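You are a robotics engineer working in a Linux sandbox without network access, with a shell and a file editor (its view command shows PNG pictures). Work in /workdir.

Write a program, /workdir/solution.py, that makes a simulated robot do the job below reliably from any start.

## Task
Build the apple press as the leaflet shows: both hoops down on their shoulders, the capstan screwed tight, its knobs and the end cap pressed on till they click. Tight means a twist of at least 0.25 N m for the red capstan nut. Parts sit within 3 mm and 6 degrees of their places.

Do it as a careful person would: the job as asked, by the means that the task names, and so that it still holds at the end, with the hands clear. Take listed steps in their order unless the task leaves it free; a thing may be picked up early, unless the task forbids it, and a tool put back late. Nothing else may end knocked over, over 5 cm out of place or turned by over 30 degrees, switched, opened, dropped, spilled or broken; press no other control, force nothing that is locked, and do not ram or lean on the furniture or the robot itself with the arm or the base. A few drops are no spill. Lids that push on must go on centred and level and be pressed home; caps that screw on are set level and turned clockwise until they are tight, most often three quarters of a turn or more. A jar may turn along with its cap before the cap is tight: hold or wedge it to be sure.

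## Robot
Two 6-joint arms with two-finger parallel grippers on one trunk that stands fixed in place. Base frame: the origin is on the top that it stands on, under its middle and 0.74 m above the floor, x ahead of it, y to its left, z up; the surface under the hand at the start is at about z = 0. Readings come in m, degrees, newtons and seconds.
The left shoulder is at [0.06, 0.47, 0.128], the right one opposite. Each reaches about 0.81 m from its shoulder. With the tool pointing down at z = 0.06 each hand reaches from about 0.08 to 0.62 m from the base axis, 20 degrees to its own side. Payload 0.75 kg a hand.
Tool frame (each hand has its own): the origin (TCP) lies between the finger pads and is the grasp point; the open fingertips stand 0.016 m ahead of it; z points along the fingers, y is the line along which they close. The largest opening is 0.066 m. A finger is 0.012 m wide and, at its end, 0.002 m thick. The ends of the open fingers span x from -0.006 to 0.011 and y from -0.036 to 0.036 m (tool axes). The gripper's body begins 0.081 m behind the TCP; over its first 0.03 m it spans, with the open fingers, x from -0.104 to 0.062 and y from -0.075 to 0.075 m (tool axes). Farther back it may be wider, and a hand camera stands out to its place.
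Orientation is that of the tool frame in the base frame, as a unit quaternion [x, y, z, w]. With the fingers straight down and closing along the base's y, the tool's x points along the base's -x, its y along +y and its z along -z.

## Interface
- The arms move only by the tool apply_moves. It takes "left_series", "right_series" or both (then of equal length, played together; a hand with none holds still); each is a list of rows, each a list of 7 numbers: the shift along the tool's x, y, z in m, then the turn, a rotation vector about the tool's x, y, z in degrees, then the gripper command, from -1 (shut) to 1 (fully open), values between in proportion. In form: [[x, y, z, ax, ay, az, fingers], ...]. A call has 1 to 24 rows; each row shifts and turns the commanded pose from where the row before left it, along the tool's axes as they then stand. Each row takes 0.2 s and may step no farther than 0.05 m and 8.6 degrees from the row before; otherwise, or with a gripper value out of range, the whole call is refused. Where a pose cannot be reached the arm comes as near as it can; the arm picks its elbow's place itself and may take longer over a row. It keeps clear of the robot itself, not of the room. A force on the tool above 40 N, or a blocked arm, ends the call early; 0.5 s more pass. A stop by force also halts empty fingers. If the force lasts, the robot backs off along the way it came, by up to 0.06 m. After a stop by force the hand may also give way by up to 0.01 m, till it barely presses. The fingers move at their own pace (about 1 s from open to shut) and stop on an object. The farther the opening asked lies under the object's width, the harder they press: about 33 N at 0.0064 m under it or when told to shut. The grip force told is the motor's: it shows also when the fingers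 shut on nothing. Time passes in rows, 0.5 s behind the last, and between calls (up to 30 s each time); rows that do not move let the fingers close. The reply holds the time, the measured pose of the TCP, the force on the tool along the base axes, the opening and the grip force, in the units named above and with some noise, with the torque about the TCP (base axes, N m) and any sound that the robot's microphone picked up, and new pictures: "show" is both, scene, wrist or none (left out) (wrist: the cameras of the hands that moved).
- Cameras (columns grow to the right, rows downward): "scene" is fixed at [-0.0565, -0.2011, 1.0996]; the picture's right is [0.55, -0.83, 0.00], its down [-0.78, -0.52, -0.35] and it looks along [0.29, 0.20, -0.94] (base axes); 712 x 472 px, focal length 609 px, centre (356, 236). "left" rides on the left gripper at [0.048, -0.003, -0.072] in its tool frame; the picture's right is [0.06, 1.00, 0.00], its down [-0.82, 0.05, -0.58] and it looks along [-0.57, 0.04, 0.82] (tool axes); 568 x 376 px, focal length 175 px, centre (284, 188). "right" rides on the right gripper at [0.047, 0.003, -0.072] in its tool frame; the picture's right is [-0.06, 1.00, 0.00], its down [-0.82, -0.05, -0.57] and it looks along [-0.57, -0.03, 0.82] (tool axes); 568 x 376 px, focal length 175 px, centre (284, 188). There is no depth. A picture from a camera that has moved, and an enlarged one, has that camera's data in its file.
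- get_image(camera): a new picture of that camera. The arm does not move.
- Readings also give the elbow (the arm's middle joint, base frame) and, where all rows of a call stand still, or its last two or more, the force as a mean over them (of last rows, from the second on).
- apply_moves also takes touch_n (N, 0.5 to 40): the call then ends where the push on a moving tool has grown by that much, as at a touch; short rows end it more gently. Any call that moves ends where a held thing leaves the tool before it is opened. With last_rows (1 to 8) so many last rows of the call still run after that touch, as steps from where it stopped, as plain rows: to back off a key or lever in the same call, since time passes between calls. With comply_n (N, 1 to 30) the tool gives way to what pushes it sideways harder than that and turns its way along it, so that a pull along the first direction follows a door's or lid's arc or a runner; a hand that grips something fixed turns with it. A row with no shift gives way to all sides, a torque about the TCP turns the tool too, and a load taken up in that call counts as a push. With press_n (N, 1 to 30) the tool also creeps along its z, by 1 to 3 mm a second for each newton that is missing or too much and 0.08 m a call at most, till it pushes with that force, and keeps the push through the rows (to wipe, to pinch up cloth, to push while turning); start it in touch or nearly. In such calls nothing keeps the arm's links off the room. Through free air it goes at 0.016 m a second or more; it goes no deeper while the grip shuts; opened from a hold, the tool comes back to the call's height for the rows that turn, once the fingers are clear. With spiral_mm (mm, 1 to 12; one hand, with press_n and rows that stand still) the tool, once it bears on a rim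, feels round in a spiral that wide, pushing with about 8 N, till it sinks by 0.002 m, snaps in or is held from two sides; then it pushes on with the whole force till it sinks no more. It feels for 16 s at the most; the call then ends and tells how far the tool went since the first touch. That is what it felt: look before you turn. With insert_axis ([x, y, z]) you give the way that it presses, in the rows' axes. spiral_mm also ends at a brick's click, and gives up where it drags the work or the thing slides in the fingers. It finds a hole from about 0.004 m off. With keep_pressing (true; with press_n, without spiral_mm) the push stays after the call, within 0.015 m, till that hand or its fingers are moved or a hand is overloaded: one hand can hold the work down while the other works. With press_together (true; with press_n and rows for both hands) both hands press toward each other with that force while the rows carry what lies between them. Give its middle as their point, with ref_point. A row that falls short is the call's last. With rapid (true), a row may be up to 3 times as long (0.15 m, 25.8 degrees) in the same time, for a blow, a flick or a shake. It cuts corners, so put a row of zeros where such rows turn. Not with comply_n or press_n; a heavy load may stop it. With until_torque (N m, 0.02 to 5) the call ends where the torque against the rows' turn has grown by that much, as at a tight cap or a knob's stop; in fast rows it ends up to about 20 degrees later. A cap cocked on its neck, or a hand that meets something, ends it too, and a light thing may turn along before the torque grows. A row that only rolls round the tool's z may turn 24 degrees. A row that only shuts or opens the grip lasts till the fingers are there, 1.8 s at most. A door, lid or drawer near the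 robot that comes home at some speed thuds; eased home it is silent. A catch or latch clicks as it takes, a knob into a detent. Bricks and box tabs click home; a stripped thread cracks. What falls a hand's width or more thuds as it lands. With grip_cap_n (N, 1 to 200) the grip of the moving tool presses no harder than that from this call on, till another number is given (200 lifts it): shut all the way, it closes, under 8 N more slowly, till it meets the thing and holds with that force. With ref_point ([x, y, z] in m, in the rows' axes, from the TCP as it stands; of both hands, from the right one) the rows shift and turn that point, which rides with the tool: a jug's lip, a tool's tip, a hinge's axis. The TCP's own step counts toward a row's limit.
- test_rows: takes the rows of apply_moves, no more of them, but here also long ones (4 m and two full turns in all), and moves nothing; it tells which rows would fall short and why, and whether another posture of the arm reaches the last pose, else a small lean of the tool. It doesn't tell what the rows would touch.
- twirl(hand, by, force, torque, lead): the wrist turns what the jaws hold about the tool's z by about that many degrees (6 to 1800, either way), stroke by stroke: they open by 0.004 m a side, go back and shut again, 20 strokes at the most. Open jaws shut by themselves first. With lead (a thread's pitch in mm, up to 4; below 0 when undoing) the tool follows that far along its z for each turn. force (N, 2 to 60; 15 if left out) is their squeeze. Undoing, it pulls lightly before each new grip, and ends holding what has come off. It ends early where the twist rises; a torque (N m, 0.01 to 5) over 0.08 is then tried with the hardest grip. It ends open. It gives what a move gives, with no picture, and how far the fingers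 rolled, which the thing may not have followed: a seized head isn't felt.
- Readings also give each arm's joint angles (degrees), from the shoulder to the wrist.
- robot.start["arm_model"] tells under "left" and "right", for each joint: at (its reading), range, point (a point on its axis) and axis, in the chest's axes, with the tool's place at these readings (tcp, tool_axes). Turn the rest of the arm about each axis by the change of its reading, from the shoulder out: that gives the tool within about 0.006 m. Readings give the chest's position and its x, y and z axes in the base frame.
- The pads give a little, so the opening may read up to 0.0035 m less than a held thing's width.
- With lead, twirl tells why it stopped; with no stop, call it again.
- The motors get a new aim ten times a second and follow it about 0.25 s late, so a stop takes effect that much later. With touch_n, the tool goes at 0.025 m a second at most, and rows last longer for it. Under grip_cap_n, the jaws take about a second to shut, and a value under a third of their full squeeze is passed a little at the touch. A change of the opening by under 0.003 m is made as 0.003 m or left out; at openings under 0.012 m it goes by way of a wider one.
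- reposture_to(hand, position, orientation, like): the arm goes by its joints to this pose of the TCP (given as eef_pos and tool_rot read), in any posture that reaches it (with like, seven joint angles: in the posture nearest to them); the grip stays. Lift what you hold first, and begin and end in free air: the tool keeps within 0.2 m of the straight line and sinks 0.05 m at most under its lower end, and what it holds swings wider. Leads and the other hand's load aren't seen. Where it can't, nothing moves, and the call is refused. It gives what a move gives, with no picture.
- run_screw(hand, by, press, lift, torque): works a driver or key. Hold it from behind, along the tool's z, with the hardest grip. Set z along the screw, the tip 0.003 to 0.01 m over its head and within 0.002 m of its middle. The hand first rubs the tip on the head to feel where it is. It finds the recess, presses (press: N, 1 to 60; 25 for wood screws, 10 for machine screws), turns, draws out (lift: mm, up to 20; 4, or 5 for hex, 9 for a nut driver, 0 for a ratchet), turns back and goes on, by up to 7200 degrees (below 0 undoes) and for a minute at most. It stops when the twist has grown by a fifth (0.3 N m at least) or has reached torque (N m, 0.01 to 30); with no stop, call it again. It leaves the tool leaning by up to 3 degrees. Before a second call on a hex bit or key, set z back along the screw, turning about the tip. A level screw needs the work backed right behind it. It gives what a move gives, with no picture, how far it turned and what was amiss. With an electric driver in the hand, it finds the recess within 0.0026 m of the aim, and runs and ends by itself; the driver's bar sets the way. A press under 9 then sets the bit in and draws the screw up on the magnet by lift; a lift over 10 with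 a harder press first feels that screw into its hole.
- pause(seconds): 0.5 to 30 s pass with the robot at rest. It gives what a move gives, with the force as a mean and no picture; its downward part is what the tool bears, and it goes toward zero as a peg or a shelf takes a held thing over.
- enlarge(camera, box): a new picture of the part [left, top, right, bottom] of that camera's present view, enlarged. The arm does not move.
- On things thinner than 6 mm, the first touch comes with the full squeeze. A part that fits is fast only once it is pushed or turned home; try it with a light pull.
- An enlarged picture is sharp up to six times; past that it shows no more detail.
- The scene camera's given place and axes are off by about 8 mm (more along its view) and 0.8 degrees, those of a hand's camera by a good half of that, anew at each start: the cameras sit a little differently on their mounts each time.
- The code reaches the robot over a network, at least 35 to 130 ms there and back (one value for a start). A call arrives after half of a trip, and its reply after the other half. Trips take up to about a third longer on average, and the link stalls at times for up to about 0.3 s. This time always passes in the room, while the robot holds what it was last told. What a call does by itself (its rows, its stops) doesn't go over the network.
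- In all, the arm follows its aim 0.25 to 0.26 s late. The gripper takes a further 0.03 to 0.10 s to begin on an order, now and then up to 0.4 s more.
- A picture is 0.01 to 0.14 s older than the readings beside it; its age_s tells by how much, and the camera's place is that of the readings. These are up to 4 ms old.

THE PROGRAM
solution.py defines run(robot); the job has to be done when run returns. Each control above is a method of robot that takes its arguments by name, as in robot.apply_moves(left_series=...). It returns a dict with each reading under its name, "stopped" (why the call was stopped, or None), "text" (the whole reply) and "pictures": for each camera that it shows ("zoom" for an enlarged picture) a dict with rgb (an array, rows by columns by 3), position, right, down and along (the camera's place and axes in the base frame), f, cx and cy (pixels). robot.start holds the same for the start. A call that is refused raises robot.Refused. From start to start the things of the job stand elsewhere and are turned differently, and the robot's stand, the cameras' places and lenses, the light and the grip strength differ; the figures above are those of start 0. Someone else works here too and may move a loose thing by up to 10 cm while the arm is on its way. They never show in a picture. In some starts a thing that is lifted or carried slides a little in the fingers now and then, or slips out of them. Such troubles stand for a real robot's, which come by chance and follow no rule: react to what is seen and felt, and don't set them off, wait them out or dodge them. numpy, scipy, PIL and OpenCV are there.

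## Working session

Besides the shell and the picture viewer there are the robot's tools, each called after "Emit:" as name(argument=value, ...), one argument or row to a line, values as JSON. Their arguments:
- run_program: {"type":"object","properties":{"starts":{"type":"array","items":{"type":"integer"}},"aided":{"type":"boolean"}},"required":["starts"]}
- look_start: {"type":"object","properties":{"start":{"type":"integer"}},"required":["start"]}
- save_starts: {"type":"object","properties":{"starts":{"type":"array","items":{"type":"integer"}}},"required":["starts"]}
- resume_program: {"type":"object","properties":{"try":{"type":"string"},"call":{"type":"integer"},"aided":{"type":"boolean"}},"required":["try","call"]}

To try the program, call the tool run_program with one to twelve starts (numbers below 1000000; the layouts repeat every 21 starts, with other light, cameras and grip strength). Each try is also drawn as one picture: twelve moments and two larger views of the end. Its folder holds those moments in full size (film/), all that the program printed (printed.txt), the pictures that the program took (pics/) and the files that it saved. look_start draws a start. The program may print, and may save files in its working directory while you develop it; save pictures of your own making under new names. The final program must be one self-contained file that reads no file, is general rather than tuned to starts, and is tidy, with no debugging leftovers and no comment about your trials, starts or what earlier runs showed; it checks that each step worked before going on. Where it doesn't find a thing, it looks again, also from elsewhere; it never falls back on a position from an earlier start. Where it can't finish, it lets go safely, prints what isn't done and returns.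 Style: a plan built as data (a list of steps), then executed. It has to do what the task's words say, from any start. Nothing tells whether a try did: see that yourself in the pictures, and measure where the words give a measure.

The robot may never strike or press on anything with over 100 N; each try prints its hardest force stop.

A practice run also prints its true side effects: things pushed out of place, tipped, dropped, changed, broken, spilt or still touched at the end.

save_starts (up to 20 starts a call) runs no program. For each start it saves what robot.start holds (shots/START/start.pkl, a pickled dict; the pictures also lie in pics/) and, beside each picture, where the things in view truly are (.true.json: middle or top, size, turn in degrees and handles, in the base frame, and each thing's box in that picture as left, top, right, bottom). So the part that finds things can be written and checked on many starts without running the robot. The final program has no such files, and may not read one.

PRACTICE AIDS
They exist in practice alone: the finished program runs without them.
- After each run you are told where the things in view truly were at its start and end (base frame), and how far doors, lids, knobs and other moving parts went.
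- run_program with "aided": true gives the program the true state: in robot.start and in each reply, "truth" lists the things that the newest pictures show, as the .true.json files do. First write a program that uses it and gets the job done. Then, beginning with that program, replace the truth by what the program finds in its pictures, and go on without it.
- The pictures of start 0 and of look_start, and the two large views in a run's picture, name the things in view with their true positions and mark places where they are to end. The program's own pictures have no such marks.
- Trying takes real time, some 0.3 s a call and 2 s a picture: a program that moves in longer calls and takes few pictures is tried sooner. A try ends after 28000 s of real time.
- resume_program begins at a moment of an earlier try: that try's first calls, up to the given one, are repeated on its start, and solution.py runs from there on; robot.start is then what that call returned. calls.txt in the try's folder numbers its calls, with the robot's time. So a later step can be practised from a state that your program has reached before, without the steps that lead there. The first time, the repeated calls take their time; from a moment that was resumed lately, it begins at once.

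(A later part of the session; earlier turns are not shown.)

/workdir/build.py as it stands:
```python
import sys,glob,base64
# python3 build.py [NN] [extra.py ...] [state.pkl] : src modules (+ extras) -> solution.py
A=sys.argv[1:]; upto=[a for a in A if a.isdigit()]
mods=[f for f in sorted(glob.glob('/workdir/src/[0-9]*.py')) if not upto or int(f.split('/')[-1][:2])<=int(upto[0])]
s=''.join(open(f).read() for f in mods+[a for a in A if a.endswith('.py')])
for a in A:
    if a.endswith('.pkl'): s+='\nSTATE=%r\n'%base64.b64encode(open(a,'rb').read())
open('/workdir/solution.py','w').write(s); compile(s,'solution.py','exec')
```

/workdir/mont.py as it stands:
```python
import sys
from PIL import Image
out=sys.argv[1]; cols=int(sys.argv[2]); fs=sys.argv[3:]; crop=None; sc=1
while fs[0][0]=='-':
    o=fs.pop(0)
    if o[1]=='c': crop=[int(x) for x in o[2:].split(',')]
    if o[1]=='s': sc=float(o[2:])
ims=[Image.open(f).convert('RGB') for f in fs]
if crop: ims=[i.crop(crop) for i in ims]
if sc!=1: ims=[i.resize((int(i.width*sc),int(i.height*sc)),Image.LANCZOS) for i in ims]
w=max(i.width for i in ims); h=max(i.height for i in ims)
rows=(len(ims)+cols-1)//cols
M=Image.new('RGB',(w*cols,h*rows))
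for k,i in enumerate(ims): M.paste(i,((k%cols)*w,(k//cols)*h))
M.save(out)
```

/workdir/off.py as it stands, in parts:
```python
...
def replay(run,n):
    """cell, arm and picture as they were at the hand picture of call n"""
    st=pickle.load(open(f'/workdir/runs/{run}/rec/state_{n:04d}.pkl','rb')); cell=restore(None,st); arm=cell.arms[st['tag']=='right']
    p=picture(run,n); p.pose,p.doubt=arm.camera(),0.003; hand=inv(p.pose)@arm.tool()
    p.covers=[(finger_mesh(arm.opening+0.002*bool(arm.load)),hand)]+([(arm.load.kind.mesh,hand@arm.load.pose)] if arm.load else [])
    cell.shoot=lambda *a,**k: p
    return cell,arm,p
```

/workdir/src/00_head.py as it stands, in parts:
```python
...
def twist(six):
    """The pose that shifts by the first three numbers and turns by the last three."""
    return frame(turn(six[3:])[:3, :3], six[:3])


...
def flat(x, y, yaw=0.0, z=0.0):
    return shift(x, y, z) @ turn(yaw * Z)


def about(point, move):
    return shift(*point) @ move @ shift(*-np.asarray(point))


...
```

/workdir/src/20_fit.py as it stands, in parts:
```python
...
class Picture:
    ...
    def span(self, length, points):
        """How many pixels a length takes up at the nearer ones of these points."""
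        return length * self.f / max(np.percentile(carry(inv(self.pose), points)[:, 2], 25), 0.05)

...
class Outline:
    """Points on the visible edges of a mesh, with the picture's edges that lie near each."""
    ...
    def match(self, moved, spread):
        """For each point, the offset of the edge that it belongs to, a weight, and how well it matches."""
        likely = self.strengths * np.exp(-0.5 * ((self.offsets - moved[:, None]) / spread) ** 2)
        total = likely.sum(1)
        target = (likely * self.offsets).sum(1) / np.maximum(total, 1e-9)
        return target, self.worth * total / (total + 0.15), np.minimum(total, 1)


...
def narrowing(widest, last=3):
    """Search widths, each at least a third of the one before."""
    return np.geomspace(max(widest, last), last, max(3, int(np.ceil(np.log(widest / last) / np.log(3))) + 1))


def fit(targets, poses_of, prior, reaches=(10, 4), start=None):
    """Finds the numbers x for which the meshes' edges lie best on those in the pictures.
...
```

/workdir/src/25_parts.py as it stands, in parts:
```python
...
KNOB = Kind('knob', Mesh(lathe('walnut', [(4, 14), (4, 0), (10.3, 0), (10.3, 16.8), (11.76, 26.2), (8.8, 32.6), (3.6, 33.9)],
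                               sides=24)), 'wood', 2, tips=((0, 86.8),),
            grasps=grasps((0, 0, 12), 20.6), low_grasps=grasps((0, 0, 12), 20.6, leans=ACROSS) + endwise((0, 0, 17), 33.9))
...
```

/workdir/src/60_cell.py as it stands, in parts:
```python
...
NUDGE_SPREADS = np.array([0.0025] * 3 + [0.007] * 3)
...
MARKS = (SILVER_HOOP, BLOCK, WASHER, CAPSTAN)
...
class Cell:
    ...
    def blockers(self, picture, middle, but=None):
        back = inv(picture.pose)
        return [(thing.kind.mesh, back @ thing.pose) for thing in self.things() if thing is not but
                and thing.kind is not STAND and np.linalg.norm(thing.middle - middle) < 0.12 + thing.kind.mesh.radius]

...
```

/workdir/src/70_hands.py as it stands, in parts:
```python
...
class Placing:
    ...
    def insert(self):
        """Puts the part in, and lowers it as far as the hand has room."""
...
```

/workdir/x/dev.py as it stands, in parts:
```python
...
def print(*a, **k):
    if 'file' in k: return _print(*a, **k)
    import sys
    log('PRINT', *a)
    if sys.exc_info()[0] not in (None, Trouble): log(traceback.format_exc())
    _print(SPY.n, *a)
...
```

View /workdir/runs/035_start5/film.png

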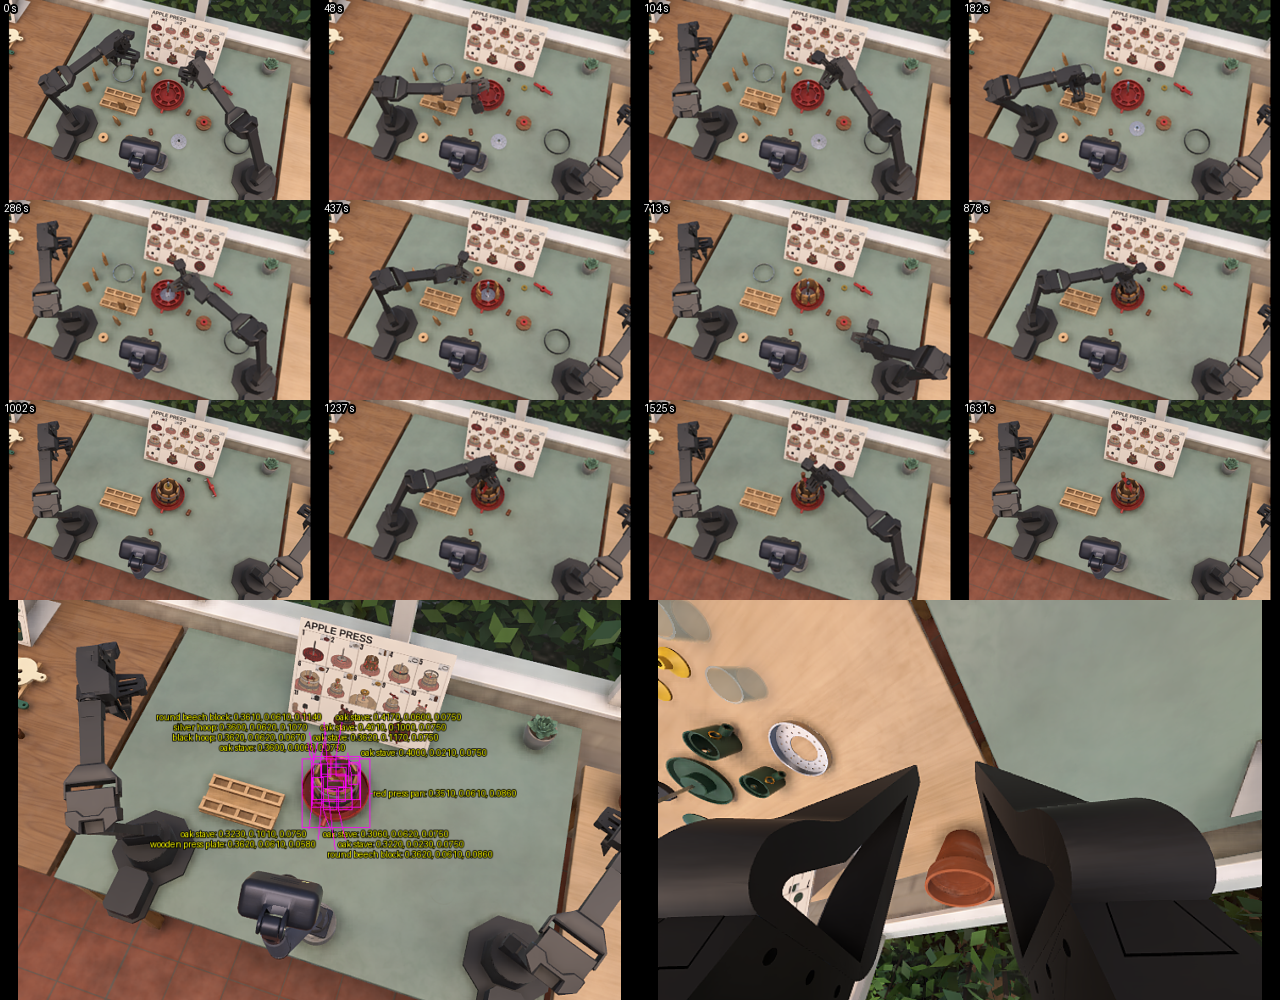

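```bash
cd /workdir; sed -n 392,423p runs/035_start5/log.txt | cut -c1-220; ls runs/035_start5/dbg | sed -n '/086[0-9]\|087[0-9]/p'; python3 mont.py /tmp/m.png 2 runs/035_start5/dbg/086*_sight.jpg runs/035_start5/dbg/087*_sight.jpg
```

```text
865 1503s   repos r n=0  p=[502.1 -26.5  57.2] F=[ 2.5  2.2 -0.7] T=[-0.02  0.07 -0.01] o=19.7 
866 1507s   apply r n=18  p=[360.7  55.4 209.2] F=[1.9 2.5 0. ] T=[-0.02  0.04  0.09] o=19.7 
866 1507s     miss [-0.35  0.49  0.2 ] q [ 0.08 -0.07  0.13 -0.08 -0.23  0.27] at [ 56.  31.  55.  14.  64. -20.]
867 1507s gauge end cap 0.82 [-0.11 -0.01  0.06][-0.   -0.56  0.  ]
867 1507s sight pan 0.40 tool moved [ 0.74  0.55 -0.  ] [-1.1   0.67  0.02] thing [-1.06 -0.88] -0.5
868 1510s   apply r n=4  p=[359.6  54.2 208.3] F=[0.2 2.  0.2] T=[ 0.04 -0.05 -0.05] o=19.7 
868 1510s     miss [-0.92  0.23  0.95] q [ 0.05 -0.14  0.09  0.14 -0.04 -0.29] at [ 56.  30.  57.  14.  62. -19.]
868 1510s line_up None [-0.03 -0.95 21.04] tilt [ 0.04  0.13 -0.29] drop 0.0 (0, 0, 0)
869 1510s gauge end cap 0.82 [-0.01 -0.    0.  ][-0.   -0.02  0.  ]
869 1510s sight pan 0.39 tool moved [ 0.03  0.05 -0.36] [-0.03  0.03  0.  ] thing [-0.12 -0.23] -0.0
870 1513s   apply r n=4  p=[359.5  54.5 204.6] F=[ 0.   1.2 -0.1] T=[0.03 0.   0.03] o=19.7 
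870 1513s     miss [-0.66 -0.29 -1.47] q [ 0.05  0.22 -0.24 -0.07  0.49  0.19] at [ 56.  29.  59.  14.  60. -19.]
871 1514s   apply r n=4  p=[359.   53.3 203.6] F=[-0.4 -3.3 -1.3] T=[ 0.04 -0.05  0.08] o=19.7 
871 1514s     miss [-0.29  0.94  0.53] q [-0.   -0.02  0.03  0.29 -0.25 -0.1 ] at [ 56.  29.  59.  14.  61. -19.]
872 1516s   apply r n=4  p=[357.6  54.2 204.1] F=[ 2.5  2.7 -0.2] T=[-0.07  0.02 -0.01] o=19.7 
872 1516s     miss [ 1.    0.03 -0.13] q [-0.11  0.02  0.04  0.11 -0.19 -0.2 ] at [ 57.  29.  59.  14.  61. -19.]
873 1517s   apply r n=4  p=[358.1  54.8 203.9] F=[2.9 5.2 1.9] T=[-0.1   0.01 -0.03] o=19.7 
873 1517s     miss [ 0.6  -0.54  0.53] q [-0.02 -0.04 -0.05 -0.19  0.09 -0.1 ] at [ 56.  29.  59.  14.  60. -19.]
874 1518s   apply r n=4  p=[358.4  55.  203.5] F=[2.  4.5 0. ] T=[0.05 0.   0.03] o=19.7 
874 1518s     miss [ 0.52 -0.64  0.41] q [-0.08  0.03 -0.19 -0.    0.3   0.  ] at [ 56.  29.  59.  14.  60. -19.]
874 1518s line_up None [ 0.7   0.59 15.94] tilt [-0.14 -0.36 -0.16] drop 0.0 (0, 0, 0)
875 1520s   apply r n=3  p=[358.4  55.9 199. ] F=[3.6 5.9 5.1] T=[-0.08  0.01 -0.05] o=19.7 
875 1520s     miss [ 0.4  -1.09 -1.91] q [-0.02  0.08  0.1  -0.26  0.16  0.23] at [ 56.  29.  60.  14.  59. -20.]
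876 1525s   apply r n=23  p=[360.4  55.6 196.9] F=[-1.  -1.1  3.9] T=[ 0.01 -0.08 -0.06] o=19.7 
876 1525s     miss [-1.12 -1.25 -6.82] q [ 0.    0.4   0.31  0.06  0.31 -0.2 ] at [ 56.  29.  61.  14.  58. -20.]
876 1525s feel_in False [ 1.8  -0.85  9.35] tilt [-0.26 -0.95 -0.23] drop 0.0 (0, 0, 0)
877 1527s   apply r n=6  p=[360.9  56.3 215.6] F=[ 1.5 -0.5 -0.3] T=[0.07 0.   0.01] o=19.7 
877 1527s     miss [-1.23 -1.2  -5.86] q [ 0.04 -0.16  1.27  0.07 -0.73 -0.22] at [ 56.  29.  57.  14.  61. -19.]
878 1527s gauge end cap 0.78 [ 0.02 -0.    0.01][-0.   -0.01 -0.  ]
878 1527s sight pan 0.00 tool moved [0. 0. 0.] [ 0.  0. -0.] thing [0. 0.] 0.0
878 1527s PRINT end cap: the pan does not show where it was
878 1527s ===== clearing
0864_gauge.jpg
0867_gauge.jpg
0867_sight.jpg
0869_gauge.jpg
0869_sight.jpg
0878_gauge.jpg
0878_sight.jpg
```

```bash
cd /workdir; python3 mont.py /tmp/m.png 2 -s0.6 runs/035_start5/dbg/0869_sight.jpg runs/035_start5/dbg/0878_sight.jpg; python3 -c "
from PIL import Image; print(Image.open('/tmp/m.png').size)"
```

```text
(680, 225)
```

View /tmp/m.png

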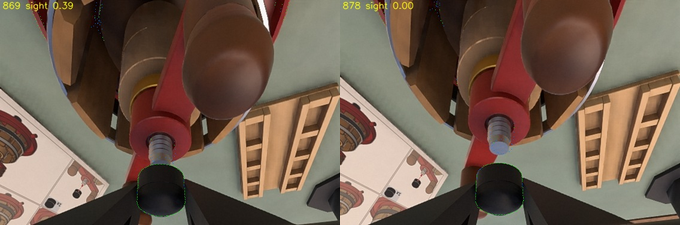

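View /workdir/runs/035_start5/dbg/0869_sight.jpg

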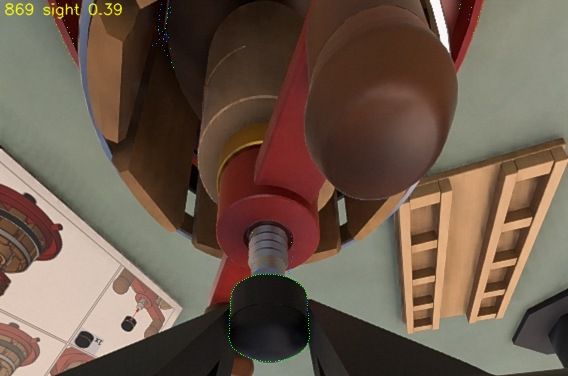

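```bash
cd /workdir; cat off.py; for r in runs/033_start{0,1,3,8,9,12,13,14} runs/032_start{2,4,6,10}; do echo $r $(awk '/TAKE .* end cap/{f=1} f&&/sight pan/{printf "%s ", $5} f&&/feel_in/{printf "[%s] ", $4}' $r/log.txt); done
```

```text
from cal import *
import json
exec(open('/workdir/x/dev.py').read().split('_sight, _gauge')[0].split('class Spy')[0])
_d=open('/workdir/x/dev.py').read(); exec(_d[_d.index('def pack'):_d.index('def opening')])
def state(run,n=None):
    fs=sorted(glob.glob(f'/workdir/runs/{run}/state_*.pkl')); f=[x for x in fs if n is None or int(x[-8:-4])<=n][-1]
    cell=restore(None,pickle.load(open(f,'rb'))); return cell
def picture(run,n,cell=None,side=None,opening=None):
    calls=[int(l.split()[0]) for l in open(f'/workdir/runs/{run}/calls.txt') if 'enlarge' in l or 'get_image' in l]
    fs=sorted((x for x in glob.glob(f'/workdir/runs/{run}/pics/*.png') if '/000_' not in x),key=lambda x:int(x.split('/')[-1].split('_')[0]))
    f=fs[calls.index(n)-len(calls)]; d=json.load(open(f[:-4]+'.json')); d['rgb']=cv2.imread(f)[...,::-1].copy()
    p=Picture(d)
    if side:
        arm=cell.arms[side=='right']; arm.joints=arm.solve(p.told@inv(arm.mount)); arm.nudge=np.eye(4); p.pose=arm.camera(); hand=inv(p.pose)@arm.tool()
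        p.covers=[(finger_mesh(opening or arm.opening),hand)]
        if arm.load: p.covers.append((arm.load.kind.mesh,hand@arm.load.pose))
    return p
def overhead(run,n,cell):
    """n: call of the last tile"""
    ps=[picture(run,k) for k in range(n-15,n+1)]; whole=picture(run,n-16).rgb; h,w=whole.shape[0]//4,whole.shape[1]//4; rows=[]
    for i in range(4):
        rows.append(np.hstack([np.minimum(ps[4*i+j].rgb*np.median((whole[i*h:i*h+h,j*w:j*w+w]+1.)/(cv2.resize(ps[4*i+j].rgb,(w,h))+1.),axis=(0,1)),255).astype(np.uint8) for j in range(4)]))
    t=ps[0].told; p=Picture(dict(rgb=np.vstack(rows),f=ps[0].f,cx=ps[0].centre[0]+.5,cy=ps[0].centre[1]+.5,right=t[:3,0],down=t[:3,1],along=t[:3,2],position=t[:3,3])); p.pose=p.told@cell.askew; return p
def tintmap(p):
    t=tints(p); im=np.zeros_like(p.rgb)
    for k,c in dict(bench=(0,90,0),red=(255,0,0),wood=(255,160,60),brass=(255,255,0),black=(60,60,160),pale=(255,255,255)).items(): im[t[k]]=c
    return im

def replay(run,n):
    """cell, arm and picture as they were at the hand picture of call n"""
    st=pickle.load(open(f'/workdir/runs/{run}/rec/state_{n:04d}.pkl','rb')); cell=restore(None,st); arm=cell.arms[st['tag']=='right']
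    p=picture(run,n); p.pose,p.doubt=arm.camera(),0.003; hand=inv(p.pose)@arm.tool()
    p.covers=[(finger_mesh(arm.opening+0.002*bool(arm.load)),hand)]+([(arm.load.kind.mesh,hand@arm.load.pose)] if arm.load else [])
    cell.shoot=lambda *a,**k: p
    return cell,arm,p
runs/033_start0 0.57 0.57 [True] 0.62 0.62
runs/033_start1 0.43 0.41 [True] 0.59 0.50
runs/033_start3 0.56 0.53 [True] 0.59 0.49
runs/033_start8 0.60 0.58 [True] 0.61 0.65
runs/033_start9 0.60 0.57 [True] 0.58 0.52
runs/033_start12 0.61 0.64 [True] 0.63 0.62
runs/033_start13 0.70 0.68 [True] 0.65 0.68
runs/033_start14 0.64 0.63 [True] 0.65 0.72
runs/032_start2 0.61 0.52 [True] 0.72 0.32
runs/032_start4 0.63 0.62 [False] 0.63 [True] 0.68 0.61
runs/032_start6 0.63 0.66 [True] 0.64 0.65
runs/032_start10 0.58 0.61 [False] 0.59 [False] 0.60 0.62 [True] 0.65 0.62
```

```bash
cd /workdir; cat > /tmp/t.py <<'E'
import sys; sys.path.insert(0,'/workdir')
from off import *
import cal
for run,n in (('035_start5',867),('035_start5',869),('035_start5',878)):
    try:
        cell,arm,p=replay(run,n)
    except Exception as e:
        print('ERR',repr(e)); break
    thing=cell.pan; middle=thing.middle
    marks=[thing]+[q for q in cell.built if q.kind in MARKS+(KNOB,)]
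    targets=[(p,m.kind.mesh,p.covers+cell.blockers(p,middle,m)) for m in marks]
    tool=arm.tool()
    def poses_of(x):
        nudge,move=tool@twist(x[:6])@inv(tool), about(middle, flat(*x[6:]))
        return [inv(nudge@p.pose)@move@m.pose for m in marks]
    f=fit(targets,poses_of,[*NUDGE_SPREADS,.003,.003,.03],narrowing(max(p.span(.006,marks[-1].points),6)))
    print(n,[(m.kind.name,round(s,2),round(c)) for m,s,c in zip(marks,f.scores,f.counts)],round(f.score,2),f.x*1000)
    im=p.rgb.copy()
    for (pp,mesh,bl),pose in zip(targets,poses_of(f.x)):
        o=Outline(p,mesh,pose,bl,3); m=o.match(np.zeros(len(o.pixels)),1.2)[2]
        for q,v in zip(o.pixels,m):
            u,w=np.round(q).astype(int); im[w,u]=(0,255,0) if v>.3 else (0,120,255)
    cv2.imwrite(f'/tmp/o{n}.png',im[...,::-1])
E
head -5 runs/035_start5/calls.txt; ls runs/035_start5/pics | head -3; python3 /tmp/t.py
```

```text
1 0.8 s reposture_to
2 4.4 s apply_moves
3 5.2 s reposture_to
4 10.2 s apply_moves
5 10.2 s get_image
1011_scene.json
1011_scene.png
1012_zoom.json
867 [('pan', np.float64(0.42), 109), ('silver hoop', np.float64(0.3), 191), ('block', np.float64(0.21), 39), ('block', np.float64(0.4), 146), ('washer', np.float64(0.34), 60), ('capstan', np.float64(0.2), 358), ('knob', np.float64(0.45), 255), ('knob', np.float64(0.58), 26)] 0.33 [ 0.65 -0.01  0.09  1.79 -9.15 -0.68  0.17  0.72  6.75]
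869 [('pan', np.float64(0.39), 105), ('silver hoop', np.float64(0.32), 215), ('block', np.float64(0.16), 71), ('block', np.float64(0.54), 143), ('washer', np.float64(0.51), 71), ('capstan', np.float64(0.2), 365), ('knob', np.float64(0.15), 233), ('knob', np.float64(0.56), 23)] 0.29 [ 0.06  0.37  0.04  4.    0.87 -1.53  0.53 -0.09 12.75]
878 [('pan', np.float64(0.24), 79), ('silver hoop', np.float64(0.37), 220), ('block', np.float64(0.13), 63), ('block', np.float64(0.37), 149), ('washer', np.float64(0.42), 77), ('capstan', np.float64(0.27), 373), ('knob', np.float64(0.17), 179), ('knob', np.float64(0.61), 40)] 0.3 [-0.28  0.23 -0.38  1.44  1.46 -0.27  0.31 -0.14  9.73]
```

```bash
cd /workdir; python3 -c "
import cv2,numpy as np
cv2.imwrite('/tmp/m.png',cv2.resize(np.hstack([cv2.imread('/tmp/o%d.png'%n)[:,60:500] for n in (867,878)]),None,fx=1.4,fy=1.4,interpolation=cv2.INTER_NEAREST))"
```

```text
(no output)
```

View /tmp/m.png

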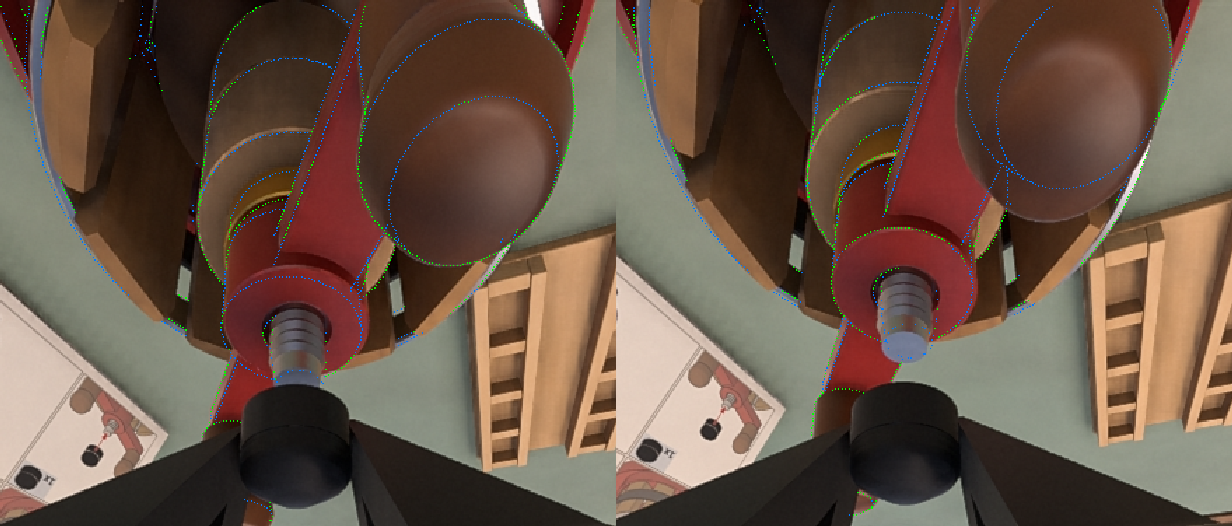

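```bash
cd /workdir; cp -r src old/src_036; python3 build.py x/dev.py
```

```text
(no output)
```

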